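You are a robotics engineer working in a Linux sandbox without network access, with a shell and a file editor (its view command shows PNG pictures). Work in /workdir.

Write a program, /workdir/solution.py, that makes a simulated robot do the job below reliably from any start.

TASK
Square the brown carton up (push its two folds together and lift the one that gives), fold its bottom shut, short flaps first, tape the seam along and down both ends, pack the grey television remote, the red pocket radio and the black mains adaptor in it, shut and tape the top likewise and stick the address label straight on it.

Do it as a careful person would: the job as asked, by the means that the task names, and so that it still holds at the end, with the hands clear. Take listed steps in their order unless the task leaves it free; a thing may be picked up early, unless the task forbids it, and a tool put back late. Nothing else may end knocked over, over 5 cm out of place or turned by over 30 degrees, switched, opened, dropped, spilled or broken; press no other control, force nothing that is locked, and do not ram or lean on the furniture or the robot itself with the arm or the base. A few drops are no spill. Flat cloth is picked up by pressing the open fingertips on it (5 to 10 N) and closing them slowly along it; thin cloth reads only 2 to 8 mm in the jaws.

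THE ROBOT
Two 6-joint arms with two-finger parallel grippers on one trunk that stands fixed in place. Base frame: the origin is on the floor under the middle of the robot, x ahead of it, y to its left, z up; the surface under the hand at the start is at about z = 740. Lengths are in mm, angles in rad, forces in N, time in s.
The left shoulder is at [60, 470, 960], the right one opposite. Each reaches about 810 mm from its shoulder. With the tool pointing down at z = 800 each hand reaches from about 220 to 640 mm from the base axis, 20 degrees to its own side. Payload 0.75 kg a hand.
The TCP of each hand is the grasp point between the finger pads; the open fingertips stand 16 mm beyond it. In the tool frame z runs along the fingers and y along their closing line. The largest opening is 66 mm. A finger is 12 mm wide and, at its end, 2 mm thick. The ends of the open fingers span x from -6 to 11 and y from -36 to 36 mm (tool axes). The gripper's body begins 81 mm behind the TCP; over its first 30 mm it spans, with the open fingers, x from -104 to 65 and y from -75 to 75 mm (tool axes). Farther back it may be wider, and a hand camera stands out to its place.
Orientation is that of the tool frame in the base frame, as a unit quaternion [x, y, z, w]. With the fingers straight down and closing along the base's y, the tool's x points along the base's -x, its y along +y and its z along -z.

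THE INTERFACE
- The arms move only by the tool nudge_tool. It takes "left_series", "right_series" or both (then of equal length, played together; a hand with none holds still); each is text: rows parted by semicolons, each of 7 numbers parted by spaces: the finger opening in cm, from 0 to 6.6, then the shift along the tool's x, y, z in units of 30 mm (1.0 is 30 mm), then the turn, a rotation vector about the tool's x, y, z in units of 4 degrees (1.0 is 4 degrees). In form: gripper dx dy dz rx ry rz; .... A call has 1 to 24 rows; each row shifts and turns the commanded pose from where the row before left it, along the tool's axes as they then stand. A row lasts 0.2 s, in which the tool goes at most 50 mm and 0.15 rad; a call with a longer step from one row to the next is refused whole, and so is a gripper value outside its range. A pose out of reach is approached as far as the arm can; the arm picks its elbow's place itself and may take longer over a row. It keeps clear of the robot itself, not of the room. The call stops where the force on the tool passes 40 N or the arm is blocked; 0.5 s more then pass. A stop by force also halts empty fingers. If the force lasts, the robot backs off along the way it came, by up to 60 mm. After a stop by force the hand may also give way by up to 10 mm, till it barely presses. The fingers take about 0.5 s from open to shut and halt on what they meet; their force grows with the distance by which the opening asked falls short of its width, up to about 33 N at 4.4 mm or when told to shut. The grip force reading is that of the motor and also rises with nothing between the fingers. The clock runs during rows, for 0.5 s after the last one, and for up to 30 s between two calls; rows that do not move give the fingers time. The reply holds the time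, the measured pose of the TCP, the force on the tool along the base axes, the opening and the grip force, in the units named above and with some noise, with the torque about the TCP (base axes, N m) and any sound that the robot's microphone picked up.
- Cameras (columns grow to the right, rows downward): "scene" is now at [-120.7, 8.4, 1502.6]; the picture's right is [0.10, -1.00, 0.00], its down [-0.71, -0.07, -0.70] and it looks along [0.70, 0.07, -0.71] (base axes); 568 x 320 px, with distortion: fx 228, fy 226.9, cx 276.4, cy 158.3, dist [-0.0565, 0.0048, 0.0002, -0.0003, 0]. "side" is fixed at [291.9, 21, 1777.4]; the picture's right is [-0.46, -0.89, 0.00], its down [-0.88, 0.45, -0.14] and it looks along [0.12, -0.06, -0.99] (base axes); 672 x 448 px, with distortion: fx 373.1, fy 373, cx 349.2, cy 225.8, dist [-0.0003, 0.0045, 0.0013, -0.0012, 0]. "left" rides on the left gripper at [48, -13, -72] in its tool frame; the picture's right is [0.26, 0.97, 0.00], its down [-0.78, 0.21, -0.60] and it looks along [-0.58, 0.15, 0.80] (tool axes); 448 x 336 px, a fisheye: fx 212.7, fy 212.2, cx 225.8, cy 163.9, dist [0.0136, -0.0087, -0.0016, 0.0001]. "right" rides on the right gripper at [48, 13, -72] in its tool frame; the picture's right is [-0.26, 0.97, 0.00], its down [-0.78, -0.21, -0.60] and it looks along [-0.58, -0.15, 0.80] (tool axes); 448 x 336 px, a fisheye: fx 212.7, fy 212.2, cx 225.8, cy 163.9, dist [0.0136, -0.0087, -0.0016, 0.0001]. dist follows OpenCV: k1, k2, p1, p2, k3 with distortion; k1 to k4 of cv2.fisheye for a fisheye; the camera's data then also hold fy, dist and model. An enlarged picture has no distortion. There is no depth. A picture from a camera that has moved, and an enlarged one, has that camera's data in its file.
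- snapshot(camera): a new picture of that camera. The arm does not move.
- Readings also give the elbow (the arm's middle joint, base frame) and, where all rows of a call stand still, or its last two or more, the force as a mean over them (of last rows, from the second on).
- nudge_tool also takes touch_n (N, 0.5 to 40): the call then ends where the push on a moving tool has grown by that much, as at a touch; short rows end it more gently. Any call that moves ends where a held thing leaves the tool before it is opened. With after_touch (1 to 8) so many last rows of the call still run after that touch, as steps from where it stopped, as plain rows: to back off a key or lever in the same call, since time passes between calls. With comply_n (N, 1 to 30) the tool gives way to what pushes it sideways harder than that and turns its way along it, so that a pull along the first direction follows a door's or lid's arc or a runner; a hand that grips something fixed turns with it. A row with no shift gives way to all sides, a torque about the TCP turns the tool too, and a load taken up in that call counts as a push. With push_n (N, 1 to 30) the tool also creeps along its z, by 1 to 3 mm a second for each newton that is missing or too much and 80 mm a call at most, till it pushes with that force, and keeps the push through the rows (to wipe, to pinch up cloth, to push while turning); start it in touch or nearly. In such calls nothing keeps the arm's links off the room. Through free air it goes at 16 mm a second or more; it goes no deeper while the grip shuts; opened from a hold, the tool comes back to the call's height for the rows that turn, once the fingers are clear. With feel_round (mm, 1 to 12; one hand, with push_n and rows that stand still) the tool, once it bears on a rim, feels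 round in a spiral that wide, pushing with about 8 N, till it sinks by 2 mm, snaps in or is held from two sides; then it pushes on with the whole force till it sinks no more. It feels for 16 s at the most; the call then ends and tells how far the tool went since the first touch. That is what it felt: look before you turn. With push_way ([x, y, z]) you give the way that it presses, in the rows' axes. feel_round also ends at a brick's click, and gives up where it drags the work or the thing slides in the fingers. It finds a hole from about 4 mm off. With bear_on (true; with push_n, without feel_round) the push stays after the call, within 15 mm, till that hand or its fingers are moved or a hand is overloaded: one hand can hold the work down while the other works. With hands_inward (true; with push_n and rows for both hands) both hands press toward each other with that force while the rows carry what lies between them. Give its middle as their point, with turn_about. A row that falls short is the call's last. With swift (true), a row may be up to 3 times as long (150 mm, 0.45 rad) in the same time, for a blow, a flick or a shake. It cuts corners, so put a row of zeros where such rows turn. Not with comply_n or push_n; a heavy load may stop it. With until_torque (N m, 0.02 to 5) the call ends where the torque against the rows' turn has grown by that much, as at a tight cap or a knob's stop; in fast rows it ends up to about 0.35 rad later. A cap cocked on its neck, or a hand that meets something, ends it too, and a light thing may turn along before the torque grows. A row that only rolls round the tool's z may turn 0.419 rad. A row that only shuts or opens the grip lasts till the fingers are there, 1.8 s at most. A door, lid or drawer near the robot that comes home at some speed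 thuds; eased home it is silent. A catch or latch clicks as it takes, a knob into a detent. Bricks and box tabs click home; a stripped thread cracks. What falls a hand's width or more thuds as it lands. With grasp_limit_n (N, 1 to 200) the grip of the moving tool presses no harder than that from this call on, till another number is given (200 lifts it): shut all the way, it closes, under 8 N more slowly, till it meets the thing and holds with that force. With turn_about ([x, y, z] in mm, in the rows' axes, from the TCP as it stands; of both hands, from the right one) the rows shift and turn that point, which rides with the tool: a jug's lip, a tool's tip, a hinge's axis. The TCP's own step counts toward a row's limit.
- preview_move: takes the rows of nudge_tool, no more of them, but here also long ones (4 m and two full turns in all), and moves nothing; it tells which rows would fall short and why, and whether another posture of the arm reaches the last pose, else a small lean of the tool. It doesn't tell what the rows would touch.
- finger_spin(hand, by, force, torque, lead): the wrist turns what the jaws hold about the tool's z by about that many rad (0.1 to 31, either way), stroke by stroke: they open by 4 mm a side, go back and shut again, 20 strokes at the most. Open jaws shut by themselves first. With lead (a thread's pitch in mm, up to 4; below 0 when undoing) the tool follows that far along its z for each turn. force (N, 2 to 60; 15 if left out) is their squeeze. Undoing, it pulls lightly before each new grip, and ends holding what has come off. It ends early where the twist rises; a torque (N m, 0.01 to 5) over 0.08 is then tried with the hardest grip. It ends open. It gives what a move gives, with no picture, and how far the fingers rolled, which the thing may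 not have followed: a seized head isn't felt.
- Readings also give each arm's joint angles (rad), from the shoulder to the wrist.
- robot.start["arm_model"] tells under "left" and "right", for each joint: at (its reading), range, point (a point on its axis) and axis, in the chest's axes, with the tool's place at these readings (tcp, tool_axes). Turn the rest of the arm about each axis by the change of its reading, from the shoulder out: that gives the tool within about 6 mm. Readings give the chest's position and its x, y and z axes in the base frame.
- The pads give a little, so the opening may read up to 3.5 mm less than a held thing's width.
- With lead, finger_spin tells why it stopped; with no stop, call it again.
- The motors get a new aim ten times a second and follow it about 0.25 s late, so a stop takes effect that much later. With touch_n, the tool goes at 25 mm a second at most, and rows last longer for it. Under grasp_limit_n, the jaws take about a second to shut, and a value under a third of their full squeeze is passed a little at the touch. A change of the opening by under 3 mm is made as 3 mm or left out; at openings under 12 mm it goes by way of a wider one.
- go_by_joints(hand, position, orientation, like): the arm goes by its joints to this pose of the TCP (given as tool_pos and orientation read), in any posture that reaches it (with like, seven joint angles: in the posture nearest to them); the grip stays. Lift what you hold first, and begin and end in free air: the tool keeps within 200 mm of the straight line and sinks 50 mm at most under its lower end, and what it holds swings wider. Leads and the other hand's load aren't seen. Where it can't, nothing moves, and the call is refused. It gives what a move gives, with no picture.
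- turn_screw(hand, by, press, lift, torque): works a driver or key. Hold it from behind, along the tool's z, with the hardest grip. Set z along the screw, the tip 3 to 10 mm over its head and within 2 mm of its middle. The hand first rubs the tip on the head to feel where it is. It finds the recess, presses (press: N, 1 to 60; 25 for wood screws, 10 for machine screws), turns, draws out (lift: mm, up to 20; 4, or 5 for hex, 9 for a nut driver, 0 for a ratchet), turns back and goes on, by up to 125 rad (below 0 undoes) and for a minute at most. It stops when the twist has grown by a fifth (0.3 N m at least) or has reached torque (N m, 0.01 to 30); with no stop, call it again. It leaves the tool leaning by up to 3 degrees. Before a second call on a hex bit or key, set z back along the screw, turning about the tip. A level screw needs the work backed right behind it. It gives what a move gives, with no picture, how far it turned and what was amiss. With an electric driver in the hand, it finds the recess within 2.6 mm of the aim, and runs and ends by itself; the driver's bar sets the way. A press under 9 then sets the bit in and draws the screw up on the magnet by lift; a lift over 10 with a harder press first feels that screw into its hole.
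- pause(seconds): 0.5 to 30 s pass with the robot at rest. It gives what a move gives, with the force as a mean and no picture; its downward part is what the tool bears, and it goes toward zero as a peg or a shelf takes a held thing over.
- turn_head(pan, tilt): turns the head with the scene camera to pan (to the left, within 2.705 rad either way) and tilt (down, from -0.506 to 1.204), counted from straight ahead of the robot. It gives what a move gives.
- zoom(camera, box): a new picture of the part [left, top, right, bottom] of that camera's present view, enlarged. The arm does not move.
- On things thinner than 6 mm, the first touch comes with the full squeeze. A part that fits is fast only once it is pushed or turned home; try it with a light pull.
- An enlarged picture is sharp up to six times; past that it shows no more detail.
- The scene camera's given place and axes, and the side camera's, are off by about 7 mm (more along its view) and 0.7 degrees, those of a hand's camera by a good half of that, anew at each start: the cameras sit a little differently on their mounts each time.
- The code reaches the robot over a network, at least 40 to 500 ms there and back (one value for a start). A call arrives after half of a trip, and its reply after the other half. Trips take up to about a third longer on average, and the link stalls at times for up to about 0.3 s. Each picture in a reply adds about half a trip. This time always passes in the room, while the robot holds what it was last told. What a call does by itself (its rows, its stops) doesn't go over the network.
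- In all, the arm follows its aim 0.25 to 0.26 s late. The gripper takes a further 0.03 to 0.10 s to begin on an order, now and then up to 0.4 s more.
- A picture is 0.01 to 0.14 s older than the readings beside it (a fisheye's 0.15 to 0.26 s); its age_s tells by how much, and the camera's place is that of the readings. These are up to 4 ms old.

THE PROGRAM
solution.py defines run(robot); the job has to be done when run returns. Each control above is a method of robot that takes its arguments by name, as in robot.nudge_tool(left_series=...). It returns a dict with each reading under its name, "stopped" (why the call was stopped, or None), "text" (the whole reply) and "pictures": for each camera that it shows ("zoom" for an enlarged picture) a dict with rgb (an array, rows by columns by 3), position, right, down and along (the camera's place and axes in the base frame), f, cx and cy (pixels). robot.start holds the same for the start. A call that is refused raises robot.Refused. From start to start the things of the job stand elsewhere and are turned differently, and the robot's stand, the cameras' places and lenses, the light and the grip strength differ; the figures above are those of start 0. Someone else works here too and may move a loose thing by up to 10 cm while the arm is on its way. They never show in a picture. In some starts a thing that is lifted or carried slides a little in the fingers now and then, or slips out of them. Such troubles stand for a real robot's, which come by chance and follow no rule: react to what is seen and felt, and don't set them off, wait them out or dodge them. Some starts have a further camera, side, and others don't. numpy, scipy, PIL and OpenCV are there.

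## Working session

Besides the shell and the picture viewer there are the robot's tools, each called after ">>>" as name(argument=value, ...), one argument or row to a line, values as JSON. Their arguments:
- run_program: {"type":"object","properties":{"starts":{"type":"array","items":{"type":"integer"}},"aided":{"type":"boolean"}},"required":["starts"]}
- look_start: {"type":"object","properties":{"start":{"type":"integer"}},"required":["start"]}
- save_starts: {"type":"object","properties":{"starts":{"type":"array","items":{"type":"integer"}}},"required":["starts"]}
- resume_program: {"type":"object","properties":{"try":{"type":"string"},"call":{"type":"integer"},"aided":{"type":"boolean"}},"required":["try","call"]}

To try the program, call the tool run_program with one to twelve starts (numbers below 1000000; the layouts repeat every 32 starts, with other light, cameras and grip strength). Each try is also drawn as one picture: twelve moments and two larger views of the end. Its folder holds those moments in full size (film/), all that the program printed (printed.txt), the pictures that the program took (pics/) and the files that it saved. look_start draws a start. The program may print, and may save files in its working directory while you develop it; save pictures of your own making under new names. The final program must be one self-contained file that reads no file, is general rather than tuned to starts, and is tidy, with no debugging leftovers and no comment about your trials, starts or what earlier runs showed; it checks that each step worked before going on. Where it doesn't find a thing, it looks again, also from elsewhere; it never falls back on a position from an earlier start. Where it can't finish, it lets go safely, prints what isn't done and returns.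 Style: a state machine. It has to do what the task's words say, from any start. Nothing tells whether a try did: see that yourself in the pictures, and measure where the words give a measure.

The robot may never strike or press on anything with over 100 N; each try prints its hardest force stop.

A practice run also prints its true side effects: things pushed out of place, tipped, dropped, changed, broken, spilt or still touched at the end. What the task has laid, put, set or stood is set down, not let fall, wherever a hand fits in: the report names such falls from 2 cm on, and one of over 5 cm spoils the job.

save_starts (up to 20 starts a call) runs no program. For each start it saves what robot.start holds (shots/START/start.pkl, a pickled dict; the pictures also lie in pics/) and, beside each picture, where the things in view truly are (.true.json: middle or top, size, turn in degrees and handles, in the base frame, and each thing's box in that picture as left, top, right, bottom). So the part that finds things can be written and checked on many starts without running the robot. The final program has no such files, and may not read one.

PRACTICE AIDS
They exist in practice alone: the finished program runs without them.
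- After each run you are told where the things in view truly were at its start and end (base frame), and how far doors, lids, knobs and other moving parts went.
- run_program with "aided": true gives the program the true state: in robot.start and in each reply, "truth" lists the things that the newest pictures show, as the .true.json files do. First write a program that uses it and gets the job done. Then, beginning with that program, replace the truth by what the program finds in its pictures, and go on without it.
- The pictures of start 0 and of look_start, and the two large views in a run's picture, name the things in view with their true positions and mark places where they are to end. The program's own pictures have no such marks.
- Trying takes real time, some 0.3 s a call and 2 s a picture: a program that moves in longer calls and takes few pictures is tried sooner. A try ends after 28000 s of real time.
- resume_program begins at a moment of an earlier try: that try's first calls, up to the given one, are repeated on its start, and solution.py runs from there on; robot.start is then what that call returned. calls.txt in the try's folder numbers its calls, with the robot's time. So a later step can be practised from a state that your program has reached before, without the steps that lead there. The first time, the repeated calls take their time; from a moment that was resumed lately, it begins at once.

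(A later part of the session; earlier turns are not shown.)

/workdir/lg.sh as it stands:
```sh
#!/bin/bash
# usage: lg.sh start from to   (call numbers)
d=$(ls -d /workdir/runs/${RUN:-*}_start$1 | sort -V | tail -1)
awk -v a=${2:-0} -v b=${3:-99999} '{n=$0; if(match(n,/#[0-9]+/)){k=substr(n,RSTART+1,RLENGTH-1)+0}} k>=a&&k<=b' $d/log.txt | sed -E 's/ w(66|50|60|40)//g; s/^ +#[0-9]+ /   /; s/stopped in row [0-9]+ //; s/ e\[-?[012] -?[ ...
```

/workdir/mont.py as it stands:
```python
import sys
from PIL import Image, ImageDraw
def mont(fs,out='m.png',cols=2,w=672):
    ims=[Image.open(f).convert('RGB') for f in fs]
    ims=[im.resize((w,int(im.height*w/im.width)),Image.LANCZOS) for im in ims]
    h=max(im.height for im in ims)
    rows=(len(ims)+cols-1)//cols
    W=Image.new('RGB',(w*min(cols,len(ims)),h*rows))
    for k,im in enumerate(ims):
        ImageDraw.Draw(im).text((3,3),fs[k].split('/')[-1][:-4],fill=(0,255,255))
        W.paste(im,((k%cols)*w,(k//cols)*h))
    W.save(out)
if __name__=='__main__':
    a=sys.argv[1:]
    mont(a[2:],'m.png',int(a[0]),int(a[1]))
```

>>> run_program(
  starts=[8,12,19,22,27,29],
  aided=true,
)

```text
start 8: the program ran to its end; ended at 895 s after 490 calls; force stops 0; side effects: none; picture: runs/064_start8/film.png
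truly, at the start (base frame, mm): brown carton middle [457.0, -168.0, 742.0], turned -76.0 degrees; grey television remote middle [369.0, 126.0, 750.0], turned -92.0 degrees; brown carton inside top [418.0, -177.0, 818.0], turned -76.0 degrees; red pocket radio middle [408.0, 39.0, 754.0], turned -96.0 degrees; black mains adaptor middle [562.0, 104.0, 755.0], turned -114.0 degrees; address label middle [631.0, -95.0, 815.0], turned -91.0 degrees; brown carton left bottom flap middle [371.0, -153.0, 748.0], turned to 0.0 degrees (shut 90.0, open 0.0); brown carton front bottom flap middle [375.0, -188.0, 742.0], turned to 0.0 degrees (shut 90.0, open 0.0); brown carton left wall middle [448.0, -134.0, 748.0], turned to 2.0 degrees (shut 90.0, open 0.0); brown carton back bottom flap middle [411.0, -334.0, 751.0], turned to 0.0 degrees (shut 90.0, open 0.0); brown carton back wall middle [492.0, -314.0, 751.0], turned to 178.0 degrees (shut 90.0, open 0.0); brown carton left top flap middle [526.0, -115.0, 748.0], turned to 0.0 degrees (shut 90.0, open 0.0); brown carton right bottom flap middle [423.0, -367.0, 744.0], turned to -0.0 degrees (shut 90.0, open 0.0); brown carton front top flap middle [538.0, -148.0, 742.0], turned to 0.0 degrees (shut 90.0, open 0.0); brown carton right wall middle [501.0, -348.0, 744.0], turned to 2.0 degrees (shut 90.0, open 0.0); brown carton back top flap middle [574.0, -294.0, 751.0], turned to 0.0 degrees (shut 90.0, open 0.0)
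truly, at the end (base frame, mm): brown carton middle [415.0, -103.0, 787.0], turned -16.0 degrees; grey television remote middle [403.0, -133.0, 757.0], turned -105.0 degrees; brown carton inside top [394.0, -177.0, 748.0], turned -16.0 degrees; red pocket radio middle [389.0, -180.0, 789.0], turned 166.0 degrees; black mains adaptor middle [393.0, -201.0, 760.0], turned -104.0 degrees; address label middle [400.0, -151.0, 835.0], turned -106.0 degrees; red tape gun middle [469.0, -548.0, 769.0], turned 16.0 degrees; brown carton back wall middle [375.0, -252.0, 787.0], turned to 91.3 degrees (shut 90.0, open 0.0); brown carton back top flap middle [386.0, -215.0, 833.0], turned to 90.1 degrees (shut 90.0, open 0.0); brown carton right top flap middle [466.0, -199.0, 829.0], turned to 90.0 degrees (shut 90.0, open 0.0); mug middle [120.0, -860.0, 847.0], turned 110.0 degrees
truly, parts that move: brown carton left bottom flap turns from 90 (shut) to 0 (open) degrees: 0 at the start, -0.3 to 147.5 on the way, 89.7 at the end; brown carton front bottom flap turns from 90 (shut) to 0 (open) degrees: 0 at the start, 0 to 90.4 on the way, 90 at the end; brown carton left wall turns from 90 (shut) to 0 (open) degrees: 2 at the start, 2 to 135 on the way, 88.7 at the end; brown carton back bottom flap turns from 90 (shut) to 0 (open) degrees: 0 at the start, -7.2 to 90.4 on the way, 90 at the end; brown carton back wall turns from 90 (shut) to 0 (open) degrees: 178 at the start, 45 to 178 on the way, 91.3 at the end; brown carton left top flap turns from 90 (shut) to 0 (open) degrees: 0 at the start, 0 to 141.7 on the way, 90 at the end; brown carton right bottom flap turns from 90 (shut) to 0 (open) degrees: -0 at the start, -0 to 144.2 on the way, 89.7 at the end; brown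 carton front top flap turns from 90 (shut) to 0 (open) degrees: 0 at the start, -32.4 to 90.3 on the way, 90.3 at the end

start 12: the program ran to its end; ended at 126 s after 80 calls; force stops 0; side effects: parcel right is still touched; parcel right bottom is still touched; picture: runs/064_start12/film.png
truly, at the start (base frame, mm): brown carton middle [466.0, -95.0, 742.0], turned -84.0 degrees; grey television remote middle [357.0, 114.0, 750.0], turned -92.0 degrees; brown carton inside top [426.0, -99.0, 818.0], turned -84.0 degrees; red pocket radio middle [337.0, 37.0, 754.0], turned -86.0 degrees; black mains adaptor middle [541.0, 74.0, 755.0], turned -116.0 degrees; address label middle [625.0, -92.0, 815.0], turned -83.0 degrees; brown carton left bottom flap middle [382.0, -68.0, 748.0], turned to 0.0 degrees (shut 90.0, open 0.0); brown carton front bottom flap middle [382.0, -104.0, 742.0], turned to 0.0 degrees (shut 90.0, open 0.0); brown carton back bottom flap middle [398.0, -253.0, 751.0], turned to 0.0 degrees (shut 90.0, open 0.0); brown carton left wall middle [462.0, -60.0, 748.0], turned to 2.0 degrees (shut 90.0, open 0.0); brown carton right bottom flap middle [406.0, -287.0, 744.0], turned to -0.0 degrees (shut 90.0, open 0.0); brown carton back wall middle [482.0, -244.0, 751.0], turned to 178.0 degrees (shut 90.0, open 0.0); brown carton left top flap middle [541.0, -51.0, 748.0], turned to 0.0 degrees (shut 90.0, open 0.0); brown carton front top flap middle [549.0, -86.0, 742.0], turned to 0.0 degrees (shut 90.0, open 0.0)
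truly, at the end (base frame, mm): brown carton middle [401.0, -103.0, 862.0], turned 171.0 degrees; grey television remote middle [357.0, 114.0, 750.0], turned -92.0 degrees; brown carton inside top [389.0, -179.0, 902.0], turned 171.0 degrees; red pocket radio middle [336.0, 48.0, 754.0], turned -82.0 degrees; black mains adaptor middle [540.0, 81.0, 755.0], turned -110.0 degrees; address label middle [625.0, -92.0, 815.0], turned -83.0 degrees; brown carton right bottom flap middle [296.0, -166.0, 871.0], turned to 147.7 degrees (shut 90.0, open 0.0); brown carton right wall middle [276.0, -162.0, 861.0], turned to 87.7 degrees (shut 90.0, open 0.0); brown carton right top flap middle [276.0, -162.0, 781.0], turned to 0.0 degrees (shut 90.0, open 0.0); brown carton back wall middle [372.0, -254.0, 862.0], turned to 92.3 degrees (shut 90.0, open 0.0); brown carton front bottom flap middle [400.0, -103.0, 946.0], turned to 0.1 degrees (shut 90.0, open 0.0); brown carton back bottom flap middle [371.0, -255.0, 946.0], turned to -1.4 degrees (shut 90.0, open 0.0); brown carton front top flap middle [401.0, -104.0, 778.0], turned to 1.0 degrees (shut 90.0, open 0.0); brown carton back top flap middle [373.0, -254.0, 778.0], turned to 0.9 degrees (shut 90.0, open 0.0); brown carton left wall middle [497.0, -196.0, 863.0], turned to 87.7 degrees (shut 90.0, open 0.0); brown carton left bottom flap middle [496.0, -195.0, 943.0], turned to 0.8 degrees (shut 90.0, open 0.0)
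truly, parts that move: brown carton left bottom flap turns from 90 (shut) to 0 (open) degrees: 0 at the start, 0 to 0.8 on the way, 0.8 at the end; brown carton front bottom flap turns from 90 (shut) to 0 (open) degrees: 0 at the start, 0 to 0.1 on the way, 0.1 at the end; brown carton back bottom flap turns from 90 (shut) to 0 (open) degrees: 0 at the start, -7.8 to 0 on the way, -1.4 at the end; brown carton left wall turns from 90 (shut) to 0 (open) degrees: 2 at the start, 2 to 135 on the way, 87.7 at the end; brown carton right bottom flap turns from 90 (shut) to 0 (open) degrees: -0 at the start, -0 to 147.7 on the way, 147.7 at the end; brown carton back wall turns from 90 (shut) to 0 (open) degrees: 178 at the start, 45 to 178 on the way, 92.3 at the end; brown carton left top flap turns from 90 (shut) to 0 (open) degrees: 0 at the start, 0 to 1.3 on the way, 1.2 at the end; brown carton front top flap turns from 90 (shut) to 0 (open) degrees: 0 at the start, 0 to 1.7 on the way, 1 at the end

start 19: the program ran to its end; ended at 52 s after 44 calls; force stops 1, the hardest at 40 N; side effects: parcel back is still touched; picture: runs/064_start19/film.png
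truly, at the start (base frame, mm): brown carton middle [412.0, -85.0, 742.0], turned -105.0 degrees; grey television remote middle [370.0, 162.0, 750.0], turned -86.0 degrees; brown carton inside top [374.0, -75.0, 818.0], turned -105.0 degrees; red pocket radio middle [338.0, 87.0, 754.0], turned -89.0 degrees; black mains adaptor middle [530.0, 140.0, 755.0], turned -77.0 degrees; address label middle [596.0, -45.0, 815.0], turned -81.0 degrees; brown carton back bottom flap middle [293.0, -209.0, 751.0], turned to 0.0 degrees (shut 90.0, open 0.0); brown carton front bottom flap middle [331.0, -64.0, 742.0], turned to 0.0 degrees (shut 90.0, open 0.0); brown carton left bottom flap middle [344.0, -31.0, 748.0], turned to 0.0 degrees (shut 90.0, open 0.0); brown carton back wall middle [374.0, -230.0, 751.0], turned to 178.0 degrees (shut 90.0, open 0.0); brown carton left wall middle [421.0, -51.0, 748.0], turned to 2.0 degrees (shut 90.0, open 0.0); brown carton back top flap middle [456.0, -251.0, 751.0], turned to 0.0 degrees (shut 90.0, open 0.0); brown carton front top flap middle [493.0, -106.0, 742.0], turned to 0.0 degrees (shut 90.0, open 0.0); brown carton left top flap middle [498.0, -71.0, 748.0], turned to 0.0 degrees (shut 90.0, open 0.0); red t-shirt middle [691.0, 139.0, 772.0], its own corners (two of the hem, then the upper outer ends) [[687.0, 218.0, 741.0], [695.0, 146.0, 741.0], [593.0, 90.0, 741.0], [768.0, 194.0, 741.0]], the middle of its top edge [669.0, 55.0, 745.0], 20% lying open; label feeder middle [622.0, -41.0, 777.0], turned -81.0 degrees
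truly, at the end (base frame, mm): grey television remote middle [370.0, 162.0, 750.0], turned -86.0 degrees; brown carton inside top [379.0, -73.0, 822.0], turned -104.0 degrees; red pocket radio middle [338.0, 87.0, 754.0], turned -89.0 degrees; black mains adaptor middle [530.0, 140.0, 755.0], turned -77.0 degrees; address label middle [596.0, -45.0, 815.0], turned -81.0 degrees; brown carton left wall middle [427.0, -46.0, 753.0], turned to 2.0 degrees (shut 90.0, open 0.0); brown carton right bottom flap middle [296.0, -240.0, 742.0], turned to 0.1 degrees (shut 90.0, open 0.0); brown carton back wall middle [382.0, -225.0, 749.0], turned to 178.0 degrees (shut 90.0, open 0.0); brown carton left bottom flap middle [350.0, -26.0, 753.0], turned to 0.0 degrees (shut 90.0, open 0.0); brown carton left top flap middle [505.0, -65.0, 753.0], turned to 0.0 degrees (shut 90.0, open 0.0); red tape gun middle [405.0, -451.0, 769.0], turned 11.0 degrees; brown carton back bottom flap middle [301.0, -205.0, 749.0], turned to 0.0 degrees (shut 90.0, open 0.0); brown carton back top flap middle [463.0, -246.0, 750.0], turned to 0.0 degrees (shut 90.0, open 0.0); brown carton front bottom flap middle [337.0, -59.0, 746.0], turned to 0.0 degrees (shut 90.0, open 0.0); brown carton front top flap middle [500.0, -100.0, 746.0], turned to 0.0 degrees (shut 90.0, open 0.0); label feeder middle [622.0, -41.0, 777.0], turned -81.0 degrees
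truly, parts that move: brown carton back bottom flap turns from 90 (shut) to 0 (open) degrees: 0 at the start, 0 to 0 on the way, 0 at the end; brown carton front bottom flap turns from 90 (shut) to 0 (open) degrees: 0 at the start, 0 to 0 on the way, 0 at the end; brown carton left bottom flap turns from 90 (shut) to 0 (open) degrees: 0 at the start, 0 to 0 on the way, 0 at the end; brown carton back wall turns from 90 (shut) to 0 (open) degrees: 178 at the start, 178 to 178 on the way, 178 at the end; brown carton left wall turns from 90 (shut) to 0 (open) degrees: 2 at the start, 2 to 2 on the way, 2 at the end; brown carton back top flap turns from 90 (shut) to 0 (open) degrees: 0 at the start, 0 to 0 on the way, 0 at the end; brown carton front top flap turns from 90 (shut) to 0 (open) degrees: 0 at the start, 0 to 0 on the way, 0 at the end; brown carton left top flap turns from 90 (shut) to 0 (open) degrees: 0 at the start, 0 to 0 on the way, 0 at the end

start 22: the program ran to its end; ended at 146 s after 79 calls; force stops 0; side effects: parcel right is still touched; parcel right bottom is still touched; picture: runs/064_start22/film.png
truly, at the start (base frame, mm): brown carton middle [422.0, -155.0, 742.0], turned -87.0 degrees; grey television remote middle [403.0, 121.0, 750.0], turned -95.0 degrees; brown carton inside top [382.0, -157.0, 818.0], turned -87.0 degrees; red pocket radio middle [371.0, 48.0, 754.0], turned -89.0 degrees; black mains adaptor middle [567.0, 48.0, 755.0], turned -75.0 degrees; address label middle [642.0, -84.0, 815.0], turned -94.0 degrees; brown carton back bottom flap middle [345.0, -308.0, 751.0], turned to 0.0 degrees (shut 90.0, open 0.0); brown carton front bottom flap middle [338.0, -159.0, 742.0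], turned to 0.0 degrees (shut 90.0, open 0.0); brown carton back wall middle [429.0, -304.0, 751.0], turned to 178.0 degrees (shut 90.0, open 0.0); brown carton left bottom flap middle [340.0, -123.0, 748.0], turned to 0.0 degrees (shut 90.0, open 0.0); brown carton right bottom flap middle [351.0, -343.0, 744.0], turned to -0.0 degrees (shut 90.0, open 0.0); brown carton left wall middle [420.0, -120.0, 748.0], turned to 2.0 degrees (shut 90.0, open 0.0); brown carton right wall middle [430.0, -340.0, 744.0], turned to 2.0 degrees (shut 90.0, open 0.0); brown carton back top flap middle [513.0, -300.0, 751.0], turned to 0.0 degrees (shut 90.0, open 0.0); brown carton front top flap middle [505.0, -151.0, 742.0], turned to 0.0 degrees (shut 90.0, open 0.0); brown carton left top flap middle [500.0, -116.0, 748.0], turned to 0.0 degrees (shut 90.0, open 0.0)
truly, at the end (base frame, mm): brown carton middle [397.0, -100.0, 864.0], turned 172.0 degrees; grey television remote middle [404.0, 118.0, 750.0], turned -94.0 degrees; brown carton inside top [385.0, -176.0, 904.0], turned 172.0 degrees; red pocket radio middle [371.0, 48.0, 754.0], turned -89.0 degrees; black mains adaptor middle [567.0, 48.0, 755.0], turned -75.0 degrees; address label middle [642.0, -84.0, 815.0], turned -94.0 degrees; brown carton right bottom flap middle [295.0, -163.0, 872.0], turned to 145.3 degrees (shut 90.0, open 0.0); brown carton right wall middle [273.0, -160.0, 861.0], turned to 88.3 degrees (shut 90.0, open 0.0); brown carton right top flap middle [275.0, -160.0, 781.0], turned to 0.1 degrees (shut 90.0, open 0.0); brown carton front bottom flap middle [395.0, -100.0, 948.0], turned to 0.1 degrees (shut 90.0, open 0.0); brown carton back wall middle [371.0, -251.0, 864.0], turned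 to 91.7 degrees (shut 90.0, open 0.0); brown carton back bottom flap middle [369.0, -251.0, 948.0], turned to -0.1 degrees (shut 90.0, open 0.0); brown carton front top flap middle [399.0, -101.0, 780.0], turned to 0.5 degrees (shut 90.0, open 0.0); brown carton back top flap middle [373.0, -251.0, 780.0], turned to 0.9 degrees (shut 90.0, open 0.0); brown carton left wall middle [495.0, -192.0, 867.0], turned to 88.3 degrees (shut 90.0, open 0.0); brown carton left bottom flap middle [493.0, -192.0, 947.0], turned to -0.0 degrees (shut 90.0, open 0.0)
truly, parts that move: brown carton back bottom flap turns from 90 (shut) to 0 (open) degrees: 0 at the start, -7.1 to 0 on the way, -0.1 at the end; brown carton front bottom flap turns from 90 (shut) to 0 (open) degrees: 0 at the start, 0 to 0.1 on the way, 0.1 at the end; brown carton back wall turns from 90 (shut) to 0 (open) degrees: 178 at the start, 45 to 178 on the way, 91.7 at the end; brown carton left bottom flap turns from 90 (shut) to 0 (open) degrees: 0 at the start, 0 to 0 on the way, -0 at the end; brown carton right bottom flap turns from 90 (shut) to 0 (open) degrees: -0 at the start, -0 to 145.5 on the way, 145.3 at the end; brown carton left wall turns from 90 (shut) to 0 (open) degrees: 2 at the start, 2 to 135 on the way, 88.3 at the end; brown carton right wall turns from 90 (shut) to 0 (open) degrees: 2 at the start, 2 to 135 on the way, 88.3 at the end; brown carton back top flap turns from 90 (shut) to 0 (open) degrees: 0 at the start, 0 to 2 on the way, 0.9 at the end

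start 27: the program ran to its end; ended at 66 s after 45 calls; force stops 1, the hardest at 40 N; side effects: none; picture: runs/064_start27/film.png
truly, at the start (base frame, mm): brown carton middle [425.0, -130.0, 742.0], turned -90.0 degrees; grey television remote middle [361.0, 150.0, 750.0], turned 105.0 degrees; brown carton inside top [385.0, -130.0, 818.0], turned -90.0 degrees; red pocket radio middle [366.0, 32.0, 754.0], turned 83.0 degrees; black mains adaptor middle [527.0, 80.0, 755.0], turned -95.0 degrees; address label middle [618.0, -95.0, 815.0], turned -90.0 degrees; brown carton left bottom flap middle [345.0, -95.0, 748.0], turned to 0.0 degrees (shut 90.0, open 0.0); brown carton left wall middle [425.0, -95.0, 748.0], turned to 2.0 degrees (shut 90.0, open 0.0); brown carton front bottom flap middle [341.0, -130.0, 742.0], turned to 0.0 degrees (shut 90.0, open 0.0); brown carton back bottom flap middle [341.0, -280.0, 751.0], turned to 0.0 degrees (shut 90.0, open 0.0); brown carton left top flap middle [505.0, -95.0, 748.0], turned to 0.0 degrees (shut 90.0, open 0.0); brown carton back wall middle [425.0, -280.0, 751.0], turned to 178.0 degrees (shut 90.0, open 0.0); brown carton right bottom flap middle [345.0, -315.0, 744.0], turned to -0.0 degrees (shut 90.0, open 0.0); brown carton front top flap middle [509.0, -130.0, 742.0], turned to 0.0 degrees (shut 90.0, open 0.0); brown carton back top flap middle [509.0, -280.0, 751.0], turned to 0.0 degrees (shut 90.0, open 0.0); label feeder middle [644.0, -95.0, 777.0], turned -90.0 degrees
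truly, at the end (base frame, mm): brown carton middle [438.0, -28.0, 742.0], turned -89.0 degrees; grey television remote middle [360.0, 163.0, 750.0], turned 96.0 degrees; brown carton inside top [398.0, -28.0, 819.0], turned -89.0 degrees; red pocket radio middle [364.0, 110.0, 754.0], turned 92.0 degrees; black mains adaptor middle [527.0, 106.0, 755.0], turned -90.0 degrees; address label middle [618.0, -95.0, 815.0], turned -90.0 degrees; brown carton left wall middle [438.0, 7.0, 748.0], turned to 2.0 degrees (shut 90.0, open 0.0); brown carton left top flap middle [518.0, 8.0, 748.0], turned to 0.4 degrees (shut 90.0, open 0.0); brown carton left bottom flap middle [358.0, 7.0, 748.0], turned to 0.4 degrees (shut 90.0, open 0.0); brown carton front top flap middle [522.0, -27.0, 742.0], turned to -0.0 degrees (shut 90.0, open 0.0); brown carton front bottom flap middle [354.0, -29.0, 742.0], turned to -0.1 degrees (shut 90.0, open 0.0); brown carton back wall middle [439.0, -178.0, 751.0], turned to 178.0 degrees (shut 90.0, open 0.0); brown carton right bottom flap middle [360.0, -213.0, 744.0], turned to 0.0 degrees (shut 90.0, open 0.0); brown carton back bottom flap middle [356.0, -178.0, 751.0], turned to 0.4 degrees (shut 90.0, open 0.0); brown carton back top flap middle [523.0, -177.0, 751.0], turned to 0.5 degrees (shut 90.0, open 0.0); label feeder middle [644.0, -95.0, 777.0], turned -90.0 degrees
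truly, parts that move: brown carton left bottom flap turns from 90 (shut) to 0 (open) degrees: 0 at the start, 0 to 0.4 on the way, 0.4 at the end; brown carton left wall turns from 90 (shut) to 0 (open) degrees: 2 at the start, 2 to 2.1 on the way, 2 at the end; brown carton front bottom flap turns from 90 (shut) to 0 (open) degrees: 0 at the start, -0.1 to 0.1 on the way, -0.1 at the end; brown carton back bottom flap turns from 90 (shut) to 0 (open) degrees: 0 at the start, 0 to 0.4 on the way, 0.4 at the end; brown carton left top flap turns from 90 (shut) to 0 (open) degrees: 0 at the start, 0 to 0.4 on the way, 0.4 at the end; brown carton back wall turns from 90 (shut) to 0 (open) degrees: 178 at the start, 178 to 178 on the way, 178 at the end; brown carton right bottom flap turns from 90 (shut) to 0 (open) degrees: -0 at the start, -0 to 0.1 on the way, 0 at the end; brown carton front top flap turns from 90 (shut) to 0 (open) degrees: 0 at the start, 0 to 0 on the way, -0 at the end

start 29: the program ran to its end; ended at 305 s after 179 calls; force stops 1, the hardest at 40 N; side effects: parcel gun is still touched; picture: runs/064_start29/film.png
truly, at the start (base frame, mm): brown carton middle [425.0, -130.0, 742.0], turned -90.0 degrees; grey television remote middle [390.0, 125.0, 750.0], turned -90.0 degrees; brown carton inside top [385.0, -130.0, 818.0], turned -90.0 degrees; red pocket radio middle [370.0, 42.0, 754.0], turned -90.0 degrees; black mains adaptor middle [545.0, 80.0, 755.0], turned -90.0 degrees; address label middle [629.0, -100.0, 815.0], turned -90.0 degrees; brown carton left bottom flap middle [345.0, -95.0, 748.0], turned to 0.0 degrees (shut 90.0, open 0.0); brown carton front bottom flap middle [341.0, -130.0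, 742.0], turned to 0.0 degrees (shut 90.0, open 0.0); brown carton left wall middle [425.0, -95.0, 748.0], turned to 2.0 degrees (shut 90.0, open 0.0); brown carton back bottom flap middle [341.0, -280.0, 751.0], turned to 0.0 degrees (shut 90.0, open 0.0); brown carton back wall middle [425.0, -280.0, 751.0], turned to 178.0 degrees (shut 90.0, open 0.0); brown carton right bottom flap middle [345.0, -315.0, 744.0], turned to -0.0 degrees (shut 90.0, open 0.0); brown carton left top flap middle [505.0, -95.0, 748.0], turned to 0.0 degrees (shut 90.0, open 0.0); brown carton front top flap middle [509.0, -130.0, 742.0], turned to 0.0 degrees (shut 90.0, open 0.0); brown carton back top flap middle [509.0, -280.0, 751.0], turned to 0.0 degrees (shut 90.0, open 0.0); label feeder middle [655.0, -100.0, 777.0], turned -90.0 degrees
truly, at the end (base frame, mm): brown carton middle [410.0, -143.0, 861.0], turned -169.0 degrees; grey television remote middle [390.0, 125.0, 750.0], turned -90.0 degrees; brown carton inside top [425.0, -218.0, 901.0], turned -169.0 degrees; red pocket radio middle [366.0, 55.0, 754.0], turned -87.0 degrees; black mains adaptor middle [545.0, 80.0, 755.0], turned -90.0 degrees; address label middle [629.0, -100.0, 815.0], turned -90.0 degrees; brown carton back wall middle [445.0, -293.0, 861.0], turned to 88.0 degrees (shut 90.0, open 0.0); brown carton back bottom flap middle [439.0, -263.0, 930.0], turned to 52.6 degrees (shut 90.0, open 0.0); brown carton front bottom flap middle [416.0, -173.0, 930.0], turned to 53.2 degrees (shut 90.0, open 0.0); brown carton front top flap middle [410.0, -144.0, 778.0], turned to 1.1 degrees (shut 90.0, open 0.0); brown carton back top flap middle [445.0, -292.0, 778.0], turned to 0.7 degrees (shut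 90.0, open 0.0); brown carton left bottom flap middle [500.0, -205.0, 904.0], turned to 89.6 degrees (shut 90.0, open 0.0); brown carton right bottom flap middle [355.0, -231.0, 904.0], turned to 88.7 degrees (shut 90.0, open 0.0); brown carton left wall middle [537.0, -196.0, 861.0], turned to 92.0 degrees (shut 90.0, open 0.0); brown carton right wall middle [318.0, -240.0, 861.0], turned to 92.0 degrees (shut 90.0, open 0.0); brown carton right top flap middle [318.0, -239.0, 782.0], turned to 0.0 degrees (shut 90.0, open 0.0)
truly, parts that move: brown carton left bottom flap turns from 90 (shut) to 0 (open) degrees: 0 at the start, -0.3 to 145.6 on the way, 89.6 at the end; brown carton front bottom flap turns from 90 (shut) to 0 (open) degrees: 0 at the start, 0 to 90.4 on the way, 53.2 at the end; brown carton left wall turns from 90 (shut) to 0 (open) degrees: 2 at the start, 2 to 135 on the way, 92 at the end; brown carton back bottom flap turns from 90 (shut) to 0 (open) degrees: 0 at the start, -7.5 to 90.4 on the way, 52.6 at the end; brown carton back wall turns from 90 (shut) to 0 (open) degrees: 178 at the start, 45 to 178 on the way, 88 at the end; brown carton right bottom flap turns from 90 (shut) to 0 (open) degrees: -0 at the start, -0 to 141.8 on the way, 88.7 at the end; brown carton left top flap turns from 90 (shut) to 0 (open) degrees: 0 at the start, 0 to 0 on the way, -0 at the end; brown carton front top flap turns from 90 (shut) to 0 (open) degrees: 0 at the start, 0 to 2.9 on the way, 1.1 at the end
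```

```bash
cd /workdir; for s in 8 12 19 22 27 29; do echo "--- $s"; grep -E "gauge|STOP|Trouble|Error|line " runs/064_start$s/log.txt | cut -c1-170; grep "^==" runs/064_start$s/log.txt | awk '{printf "%s:%s ",$2,$4}'; echo; done
```

```text
--- 8
gauge [10.4 -1.6 0.0] 0.8739162457188572 [-0.6 -0.2 -0.2 1.5 -0.6 -0.8] [-0.5 -0.4 -0.0 1.1 -1.2 -2.7]
survey:0 square:39 stand:53 fold_short:67 fold_long:104 take_gun:118 tape:129 return_gun:165 turn_over:174 spread:196 pack:204 pack:222 pack:241 pack:259 pack:280 pack:297 pack:315 pack:333 fold_short:335 fold_long:372 take_gun:388 tape:399 return_gun:437 take_label:446 stick_label:457 press_label:465 done:490 
--- 12
gauge [2.0 2.0 0.0] 0.9085029299263887 [0.3 -0.1 -0.2 -1.2 0.7 0.9] [0.1 -0.4 0.2 0.2 0.4 2.4]
     #80 STOP stopped in row 1 (right hand): the held thing left the tool; the commanded pose is now the
Traceback (most recent call last):  File "/workdir/src/e_job.py", line 96, in fold_short  File "/workdir/src/e_job.py", line 131, in crease_shortjob.Trouble: the arm was 
survey:0 square:39 stand:53 fold_short:66 
--- 19
gauge [-2.8 3.2 0.0] 0.91227203183971 [-0.2 -0.1 -0.1 -0.6 1.7 -1.6] [0.7 0.2 -0.4 -1.1 0.9 -0.8]
     #44 STOP stopped in row 3 (right hand): the force on the tool passed its limit at 40 N (the reading
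Traceback (most recent call last):  File "/workdir/src/e_job.py", line 56, in squarejob.Trouble: the arm was stopped
survey:0 square:39 
--- 22
gauge [2.4 2.0 0.0] 0.9078965581390012 [0.9 -0.1 0.3 -3.3 -0.6 2.0] [-0.3 0.0 -0.2 1.4 -0.4 -1.0]
     #79 STOP stopped in row 1 (right hand): the held thing left the tool; the commanded pose is now the
Traceback (most recent call last):  File "/workdir/src/e_job.py", line 96, in fold_short  File "/workdir/src/e_job.py", line 131, in crease_shortjob.Trouble: the arm was 
survey:0 square:39 stand:53 fold_short:65 
--- 27
gauge [-2.8 1.6 0.0] 0.9223470384657748 [-1.2 0.1 0.2 2.4 1.0 -3.7] [1.3 0.2 0.3 -3.0 -1.6 2.1]
     #45 STOP stopped in row 17 (right hand): the force on the tool passed its limit at 40 N (the readin
Traceback (most recent call last):  File "/workdir/src/e_job.py", line 58, in squarejob.Trouble: the arm was stopped
survey:0 square:39 
--- 29
gauge [3.6 1.2 0.0] 0.870406670031843 [-0.2 0.0 -0.4 -0.2 1.4 0.4] [1.2 0.1 -0.1 -3.2 -0.8 1.4]
     #179 STOP stopped in row 4 (right hand): the force on the tool passed its limit at 40 N (the reading
Traceback (most recent call last):  File "/workdir/src/e_job.py", line 325, in turn_overjob.Trouble: the arm was stopped
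survey:0 square:39 stand:53 fold_short:65 fold_long:102 take_gun:117 tape:128 return_gun:164 turn_over:173 
```

```bash
cd /workdir && export W=170; for s in 19 27; do ./lg.sh $s 40 50 | grep -v Traceback; done; ./lg.sh 12 40 80| grep -v Traceback; ./lg.sh 29 128 180 | grep -v Traceback | cut -c1-150; grep -h STOP runs/064_start{12,19}/log.txt | cut -c1-50;
```

```text
#41 square:53 |L[439 35 801] F[-17 17 2] |R[338 -336 800] e[-4 -1 -0] F[1 -1 8] w20
#42 square:54 |L[440 33 753] F[5 -5 3] |R[339 -334 755] e[-3 1 1] F[1 0 7] w20
#43 square:55 |L[442 35 742] e[0 -1 4] F[4 -6 9] w39 |R[343 -334 745] e[1 1 4] F[-16 -7 26] w20 || in[374 -77 822] y76 sq2
   STOP (right hand): the force on the tool passed its limit at 40 N (the reading
#41 square:53 |L[421 -7 799] F[-15 18 2] |R[422 -389 797] e[-0 1 -3] F[4 0 4] w21
#42 square:54 |L[422 -9 759] e[-1 -3 7] F[4 -5 11] |R[423 -389 754] F[5 1 5] w21
#43 square:55 |L[420 -17 749] e[-2 -10 11] F[-6 3 14] |R[423 -391 744] e[1 -0 3] F[-0 -0 17] w21 || in[385 -132 821] y-90 t1 sq2
#44 square:56 |R[423 -368 780] e[1 -11 -1] F[-2 -10 -9] w22 || in[390 -115 828] y-90 t5 sq2
   STOP (right hand): the force on the tool passed its limit at 40 N (the readin
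#41 square:53 |L[453 31 800] F[-16 16 2] |R[497 -354 801] F[-12 -2 3] w21 || in[426 -99 818] y-84 t0 sq2
#42 square:54 |L[453 30 750] F[-0 1 5] |R[495 -352 755] F[2 0 4] w21
#43 square:55 |L[457 26 742] e[2 -2 4] F[-17 17 5] |R[496 -352 747] e[0 1 5] F[3 -1 19] w21 || in[427 -102 822] y-84 t2 sq2
#44 square:56 |R[495 -337 776] e[3 -17 -5] F[0 -11 -8] w22 || in[427 -93 830] y-84 t2 sq2
#45 square:58 |R[481 -172 899] e[4 1 19] F[-12 -8 14] w22 |L[456 31 758] e[1 6 -12] F[14 -8 -15] || in[429 -97 831] y-83 t7 sq100
#46 square:60 |R[480 -169 899] e[3 5 24] F[4 2 23] w22 || in[429 -97 832] y-83 t7 sq101
#47 square:61 |L[441 166 917] e[0 -0 -3] F[-1 0 -8] || in[428 -95 830] y-83 t6 sq100
#48 square:62 |R[472 -100 854] e[3 -1 7] F[-15 -14 7] w21 || in[431 -113 818] y-84 t0 sq135
#50 square:64 |R[479 -209 897] e[-2 4 11] F[12 8 9] w21 || in[431 -118 819] y-85 t0 sq91
#51 square:65 |R[481 -224 984] e[-0 -1 -3] F[-0 0 -8] w21 || in[431 -118 818] y-85 t0 sq90
#52 square:66 |L[329 402 1055] F[11 -4 5] |R[327 -537 1054] F[12 -1 4] || in[431 -118 818] y-85 t0
== stand call 53 t 81
#55 stand:82 |R[332 -127 1008] e[3 -1 -4] F[0 2 5] || in[431 -118 818] y-85 t0 sq90
#56 stand:83 |R[329 -126 890] F[0 2 4]
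#57 stand:84 |R[400 -119 891] F[-5 -10 5]
#58 stand:85 |R[403 -114 899] e[4 5 7] F[-2 -4 9] w3 || in[431 -118 818] y-85 t0 sq91 bb-8
#60 stand:86 |R[368 -197 972] e[-1 2 -3] F[13 14 2] w2 || in[386 -131 927] y-10 t76 sq88 bb-2
#61 stand:87 |R[364 -224 950] e[0 2 -3] F[12 10 1] w2 || in[382 -155 912] y-10 t82 sq88 bb-2
#62 stand:88 |R[360 -251 935] F[12 9 -0] w2 || in[379 -178 905] y-10 t88 sq88
#63 stand:89 |R[359 -251 934] F[10 9 -0] || in[379 -182 901] y-10 sq88
#64 stand:90 |R[361 -250 1023] F[0 2 -8]
#65 stand:91 |R[329 -537 1053] F[12 -2 5]
== fold_short call 66 t 104
#68 crease_short:119 |R[273 -153 1000] e[-1 -0 -3] F[-8 -11 -5]
#69 crease_short:120 |R[272 -151 956] F[1 1 6]
#70 crease_short:121 |R[271 -152 954] F[0 -1 6] w2 || in[384 -180 901] y-9 sq88
#71 crease_short:122 |R[297 -157 953] e[2 -1 3] F[-13 -10 -2] w2 || in[390 -181 903] y-8 sq89 rb22
#72 crease_short:123 |R[313 -158 937] F[-15 -10 1] w2 || in[389 -180 901] y-9 sq89 rb49
#73 crease_short:124 |R[320 -161 930] e[-1 0 3] F[15 11 4] w25 || in[394 -181 901] y-9 sq88 rb45
#74 crease_short:125 |R[336 -164 919] F[13 10 6] w46 || in[398 -181 901] y-9 sq87 ft2 rb54
#75 crease_short:126 |R[343 -166 924] F[9 9 6] w45 || in[398 -181 901] y-9 sq87 rb66
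#76 crease_short:127 |R[344 -166 892] e[3 -1 -2] F[3 0 8] w45 || in[396 -182 902] y-9 sq88 rb110
#77 crease_short:128 |R[286 -155 981] F[10 12 2] w52 || in[387 -180 901] y-9 sq87 rb55
#78 crease_short:129 |R[285 -153 914] F[2 1 8] w52 || in[387 -180 901] y-9 sq87 rb80
#79 crease_short:130 |R[285 -155 880] F[0 3 10] w52 || in[387 -180 901] y-9 sq87 rb123
   STOP (right hand): the held thing left the tool; the commanded pose is now the
#130 tape:235 gun[1 -3 -2] a-1 T0.02 d-2 |R[144 -1 -46] e[-2 3 -7] F[4 1 2] w22
#131 tape:236 gun[1 -2 -2] a0 T0.07 d-8 |R[135 -2 -58] e[2 -1 -10] F[23 3 -12] w22
#132 tape:237 gun[4 8 -3] a3 T-0.64 d38 |R[117 -3 -57] e[7 -8 -5] F[25 2 -13] w22
#133 tape:237 gun[4 9 -4] a3 T-0.70 d39 |R[115 -4 -56] e[7 -8 -4] F[24 2 -11] w22
   heard: rip
#134 tape:238 gun[4 10 -2] a3 T-0.73 d43 |R[114 -3 -29] e[8 -5 -7] F[4 -2 -15] w22
#135 tape:241 gun[3 10 -3] a3 T-0.70 d36 |R[115 -2 -3] e[9 -5 -7] F[4 -1 -14] w22
#136 tape:241 gun[4 10 -3] a3 T-0.68 d39 |R[115 -2 -0] e[9 -4 -8] F[4 -1 -14] w22
#137 tape:241 gun[4 8 -3] a3 T-0.28 d18 |R[111 -1 9] e[7 -4 -3] F[5 -2 -10] w22
#138 tape:241 gun[5 11 -3] a3 T-0.16 d8 |R[107 -0 13] e[6 -2 -4] F[7 -0 -13] w22
#139 tape:241 gun[4 10 -3] a3 T-0.23 d10 |R[103 -1 16] e[7 -4 -1] F[21 2 -6] w22
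#140 tape:241 gun[3 0 -5] a1 T0.00 d1 |R[96 1 17] e[4 -0 -5] F[-2 -2 -11] w22
#141 tape:249 gun[3 -4 -5] a-0 T0.56 d-37 |R[92 2 13] e[3 -3 10] F[6 1 8] w22
#142 tape:251 gun[3 -6 -5] a-1 T0.50 d-35 |R[56 1 12] e[3 -4 9] F[17 3 -2] w22 || in[376 -181 901] y-8 sq91 ft3 lb92 rb92
   heard: snap
#143 tape:252 gun[3 -6 -5] a-1 T0.49 d-28 |R[35 3 12] e[3 -3 10] F[16 3 -1] w22
#144 tape:254 |L[307 -180 958] F[0 1 -6] || in[376 -184 901] y-8 sq91 bb54
#145 tape:255 |L[413 -125 924] F[1 -2 5] w20 || in[376 -184 901] y-8 sq91 bb53
#146 tape:256 |L[413 -125 915] F[1 0 6] w20
#147 tape:257 |L[414 -124 914] F[-1 2 20] w20
#148 tape:258 gun[1 -4 -5] a-0 T-0.17 d5 |R[-7 3 14] e[3 -4 12] F[12 4 -1] w22 || in[376 -183 901] y-8 sq91 bb53
#149 tape:259 gun[1 1 -4] a1 T-0.36 d18 |R[-44 3 11] e[6 -1 7] F[11 4 -6] w22
#150 tape:260 gun[1 0 -4] a1 T-0.36 d5 |R[-81 3 10] e[6 1 7] F[10 6 -7] w22
#151 tape:262 gun[1 1 -4] a1 T-0.22 d5 |R[-118 1 9] e[4 -0 7] F[7 8 -10] w22
#152 tape:262 gun[2 -1 -5] a0 T0.25 d-29 |R[-129 -0 2] e[5 1 4] F[9 7 -10] w22
#153 tape:265 gun[1 -1 -4] a0 T0.41 d-32 |R[-131 -1 -22] e[4 1 2] F[-0 2 7] w22
   heard: rip
#154 tape:267 gun[-2 -16 -3] a-4 T0.72 d-57 |R[-117 2 -19] F[-6 0 -20] w22 || in[376 -183 901] y-8 sq92 bb53
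#155 tape:267 gun[-3 -22 -4] a-6 T0.76 d-61 |R[-113 1 -17] F[-6 1 -20] w23
#156 tape:267 gun[-3 -25 -4] a-6 T0.89 d-55 |R[-111 2 -15] e[1 3 1] F[-9 0 -12] w23
#157 tape:276 gun[-4 -26 -4] a-6 T0.95 d-64 |R[-110 0 -42] e[4 1 1] F[0 2 7] w23
#158 tape:276 gun[-3 -25 -5] a-6 T0.77 d-47 |R[-110 -1 -43] e[4 1 -3] F[1 4 -21] w23
   heard: snap
#159 tape:281 gun[-3 -27 -5] a-7 T0.71 d-39 |R[-108 0 -42] F[-5 1 -17] w23
#160 tape:284 gun[-3 -26 -5] a-7 T0.35 d-29 |R[-135 1 -56] e[7 2 1] F[3 2 7] w23
#161 tape:285 gun[-2 -24 -5] a-6 T0.23 d-24 |R[-139 -3 46] e[1 -1 -7] F[2 2 -17] w23
#162 tape:286 |L[417 -126 987] e[3 -1 2] F[-11 18 -5] w20 || in[376 -183 901] y-8 sq92 bb53 fb53
#163 tape:287 |L[328 404 1054] F[12 -4 5]
== return_gun call 164 t 280
#165 return_gun:294 gun[1 -17 -8] a-4 T0.14 d-4 |R[470 -420 1183] e[0 1 -3] F[-13 6 -4] w22 || in[425 -218 901] y11 sq92 bb53 fb53
#166 return_gun:295 gun[-1 -17 -7] a-4 T0.07 d-16 |R[470 -422 980] e[1 -1 -3] F[-11 7 2] w22
#167 return_gun:296 gun[-0 -18 -7] a-4 T0.04 d-20 |R[470 -421 969] F[-12 5 3] w22
#168 return_gun:297 gun[-2 -2 1] a-1 T0.07 d-9 |R[394 -534 749] e[-3 3 0] F[4 -0 3] w22 || in[425 -218 901] y11 sq92 bb53
#169 return_gun:298 |R[393 -535 748] e[-3 1 -1] F[4 -0 4]
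#170 return_gun:299 |R[397 -537 840] F[-1 0 -8]
#171 return_gun:300 |R[330 -538 1055] F[12 -2 4] || in[425 -218 901] y11 sq92 bb53 fb53
== turn_over call 173 t 297
#178 turn_over:324 |L[403 -88 960] F[-10 12 2] w0 |R[454 -342 958] F[-14 4 3]
   STOP (right hand): the force on the tool passed its limit at 40 N (the reading
     #80 STOP stopped in row 1 (right hand): the h
     #44 STOP stopped in row 3 (right hand): the f
```

```bash
cd /workdir && export W=110; ./lg.sh 8 136 160 | sed 's/ F\[[^]]*\] w2.//; s/tape:2//'; ./lg.sh 29 103 128 | cut -c1-170 | tail -9; python3 mont.py 3 520 $(ls runs/064_start29/pics/*zoom.png | tail -6)
```

```text
#136 41 gun[5 5 2] a2 T-0.69 d53 |R[110 -2 -3] e[4 -4 -7]
#137 41 gun[7 5 2] a2 T-0.67 d53 |R[110 -2 0] e[5 -4 -7]
#138 41 gun[6 5 1] a2 T-0.33 d34 |R[107 -1 9] e[4 -3 -3]
#139 41 gun[6 6 2] a2 T-0.22 d18 |R[103 -0 12] e[2 -0 -4]
#140 41 gun[7 6 2] a2 T-0.27 d18 |R[100 -1 15] e[4 -3 -1]
#141 41 gun[5 2 3] a1 T0.02 d9 |R[93 1 17] e[1 1 -4]
   heard: rip
#142 49 gun[4 -5 4] a-0 T0.44 d-24 |R[88 3 13] e[0 -2 12]
   heard: rip
#143 51 gun[3 -10 6] a-2 T0.42 d-30 |R[55 2 11] e[2 -3 9]
   heard: rip
#144 52 gun[2 -11 7] a-2 T0.38 d-32 |R[35 2 11] e[3 -2 9]
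#145 54 |L[338 -171 955] e[-2 -0 -7] F[0 0 -8] || in[400 -174 901] y-7 sq89 ft3
#146 55 |L[444 -121 924]
#147 56 |L[442 -124 917] e[0 -2 4] || in[400 -177 901] y-7 sq89
#148 57 |L[444 -123 917]
   heard: rip, rip
#149 58 gun[-1 -11 6] a-2 T-0.12 d6 |R[-9 3 13] e[1 -2 12] || in[400 -176 901] y-7 sq89
   heard: rip, rip
#150 59 gun[-2 -1 6] a1 T-0.22 d12 |R[-51 2 10] e[0 0 7]
#151 59 gun[-2 -3 6] a0 T-0.26 d19 |R[-50 3 11] e[-1 0 8]
   heard: rip
#152 60 gun[-2 -0 6] a1 T-0.34 d13 |R[-83 2 9] e[3 0 7]
   heard: rip
#153 62 gun[-2 0 6] a1 T-0.27 d15 |R[-118 3 9] e[2 1 7]
#154 62 gun[-4 -3 7] a-0 T0.16 d-10 |R[-129 2 3] e[1 1 5]
#155 65 gun[-4 -4 6] a-0 T0.37 d-32 |R[-133 0 -20] e[2 1 4]
#156 67 gun[-8 -23 9] a-6 T0.69 d-45 |R[-121 2 -17] e[-3 2 2]
   heard: rip
#157 67 gun[-10 -27 10] a-7 T0.79 d-51 |R[-117 3 -15] e[-4 2 1]
   heard: rip
#158 76 gun[-10 -29 8] a-7 T0.86 d-60 |R[-115 2 -48]
#159 76 gun[-9 -29 9] a-7 T0.79 d-54 |R[-114 0 -49]
   heard: snap
#160 81 gun[-8 -28 8] a-7 T0.66 d-47 |R[-114 1 -49] e[-3 2 2]
== take_gun call 117 t 215
#119 take_gun:187 |R[396 -536 840] F[-12 2 3]
#120 take_gun:188 |R[395 -537 810] F[3 -1 6]
#122 take_gun:190 |R[397 -535 779] F[4 -0 5]
#123 take_gun:191 |R[396 -537 748] F[-0 1 5]
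#124 take_gun:192 gun[-2 -0 2] a-1 T0.02 d0 |R[394 -538 747] F[0 1 7] w22
#125 take_gun:193 gun[-0 -4 -2] a-0 T0.24 d-9 |R[469 -420 961] e[0 1 -6] F[12 -4 -15] w22
#126 take_gun:194 gun[1 -3 -4] a0 T0.11 d-8 |R[475 -423 1181] e[6 -2 -7] F[1 -2 -12] w22
== tape call 128 t 230
```

View /workdir/m.png

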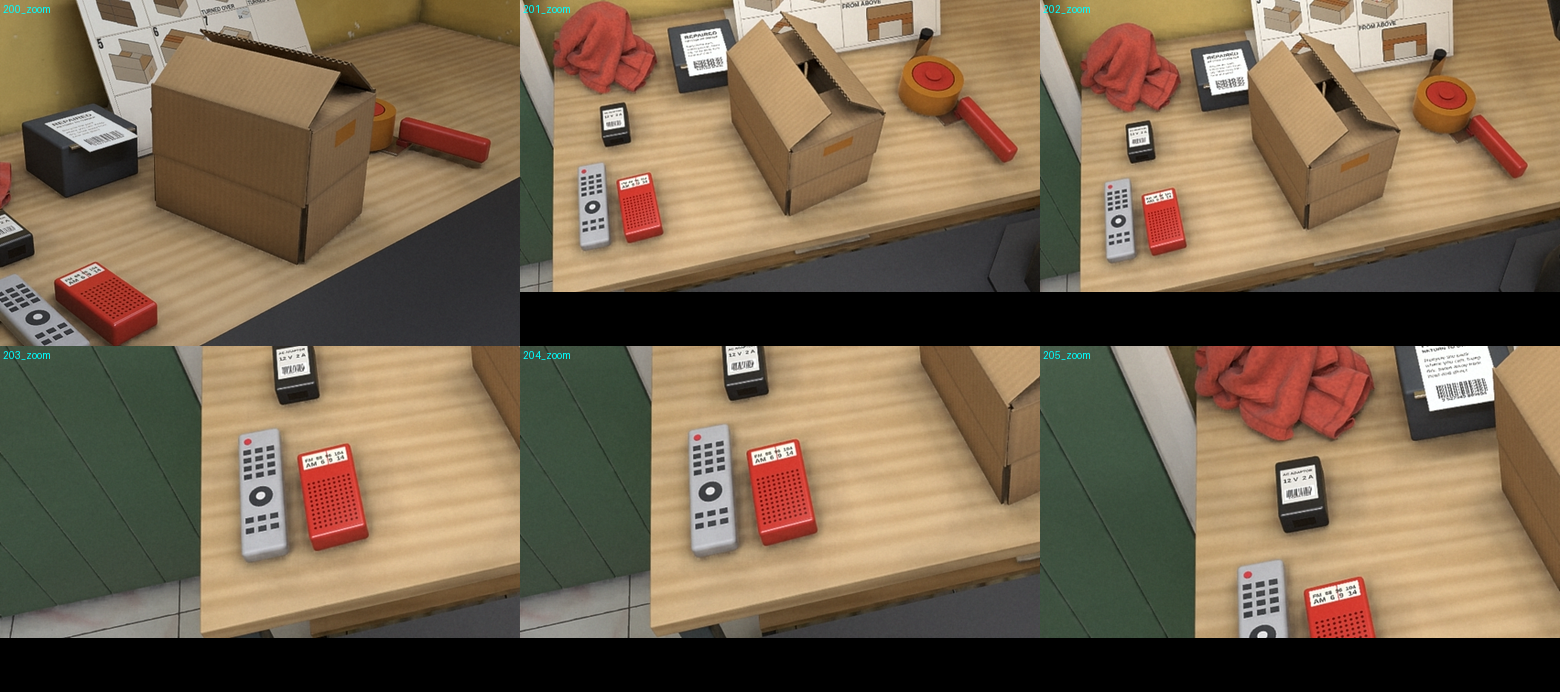

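```bash
cd /workdir && python3 - <<'E'
import re,glob,numpy as np
for f in sorted(glob.glob('runs/0[3-6]*/log.txt')):
    h='';out=[];prev=None
    for l in open(f):
        if 'heard' in l: h=l; continue
        m=re.search(r'tape:\d+ gun\[(\S+) (\S+) (\S+)\] a\S+ T(\S+) .*\|R\[(\S+) (\S+) (\S+)\]',l)
        if m:
            g=list(map(float,m.groups())); 
            if prev is not None and abs(g[4])<100 and 0<g[6]<20 and prev-g[4]>18: out.append('%.0f:%.0f%+.0f T%.1f %s'%(g[4],g[5],-g[2],g[3],'R' if 'rip' in h else '-'))
            prev=g[4]
        h=''
    if out: print(f[5:16],' | '.join(out[:11]))
E
```

```text
033_start13 72:0+13 T0.1 - | 42:-1+12 T0.1 - | -11:1+12 T0.2 - | -50:1+10 T0.2 -
036_start13 61:2+3 T0.6 R | 35:2+3 T0.5 R | -8:5+1 T-0.2 R | -46:4+1 T-0.5 R | -81:7+2 T-0.6 R
039_start13 55:1+4 T0.4 R | -10:4+3 T-0.2 R | -49:4+2 T-0.4 R | -85:6+2 T-0.4 R
040_start13 55:3+3 T0.5 R | 35:4+3 T0.5 R | -9:6+2 T-0.1 R | -46:4+1 T-0.4 R | -83:6+1 T-0.5 R
058_start13 60:5-4 T0.8 R | 39:6-4 T0.8 R | 2:10-3 T-0.4 R | -39:7-1 T-0.7 R | -78:7-1 T-0.5 R
059_start13 59:5-3 T0.8 R | 3:11-3 T-0.3 R | -38:8-2 T-0.6 R | -78:10-2 T-0.5 R
064_start29 56:1+5 T0.5 - | 35:3+5 T0.5 - | -7:3+5 T-0.2 - | -44:3+4 T-0.4 - | -81:3+4 T-0.4 -
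064_start8/ 55:2-6 T0.4 R | 35:2-7 T0.4 R | -9:3-6 T-0.1 R | -51:2-6 T-0.2 R | -83:2-6 T-0.3 R | 55:2-7 T0.4 R | 35:5-7 T0.4 R | -10:6-7 T-0.0 R | -49:6-7 T-0.2 R | -83:8-8 T-0.5 R
```

```bash
cd /workdir && ls runs/064_start29/pics | grep -v json | awk -F_ '$1>=140 && $1<=185' | tr '\n' ' '; sed -n '141,146p' runs/064_start29/calls.txt | tr '\n' ';'; W=170 ./lg.sh 29 108 116
```

```text
140_zoom.png 143_right.png 150_right.png 151_zoom.png 152_zoom.png 141 244.6 s nudge_tool;142 245.9 s nudge_tool;143 247.4 s nudge_tool;144 248.6 s nudge_tool;145 250.3 s nudge_tool;146 251.3 s nudge_tool;#108 fold_long:163 |L[399 -121 952] e[3 1 -0] F[-11 29 -2] w59 |R[377 -233 952] F[-10 -12 0] || in[382 -184 901] y-8 sq89 bb37 fb36 rb87
#109 fold_long:163 |L[397 -136 944] e[3 0 6] F[-10 30 -0] w59 |R[379 -216 938] F[-9 -12 4] || in[381 -186 901] y-8 sq89 bb59 bt2 fb53 rb88
#110 fold_long:163 |L[394 -147 926] e[1 -0 6] F[-8 24 3] w59 |R[379 -207 924] e[-1 0 4] F[4 -5 12] || in[380 -186 901] y-8 sq89 bb76 bt2 fb75
#111 fold_long:164 |L[391 -149 919] F[-7 22 3] w59 |R[379 -201 910] e[-0 3 3] F[-2 -7 13] || in[380 -183 901] y-8 sq89 fb84 ft2
#112 fold_long:165 |L[312 -174 916] e[-1 1 -3] F[8 -10 0] || in[376 -182 901] y-8 sq91 fb87 ft2
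#113 fold_long:166 |L[308 -177 914] e[-5 -2 1] F[-5 24 4] || in[376 -182 901] y-8 sq91 ft2
#114 fold_long:167 |L[308 -177 913] F[8 -22 23]
#115 fold_long:168 |R[377 -244 968] F[1 1 -10]
#116 fold_long:169 |R[330 -538 1052] e[1 0 -3] F[2 1 -10] || in[376 -181 901] y-8 sq91 ft3
== take_gun call 117 t 215
```

```bash
cd /workdir && ls runs/064_start29/film | tr '\n' ' '; python3 mont.py 3 520 runs/064_start29/pics/{140_zoom,151_zoom,152_zoom,150_right,143_right}.png
```

```text
00_0s.png 01_23s.png 02_35s.png 03_57s.png 04_75s.png 05_98s.png 06_111s.png 07_150s.png 08_197s.png 09_234s.png 10_259s.png 11_305s.png 
```

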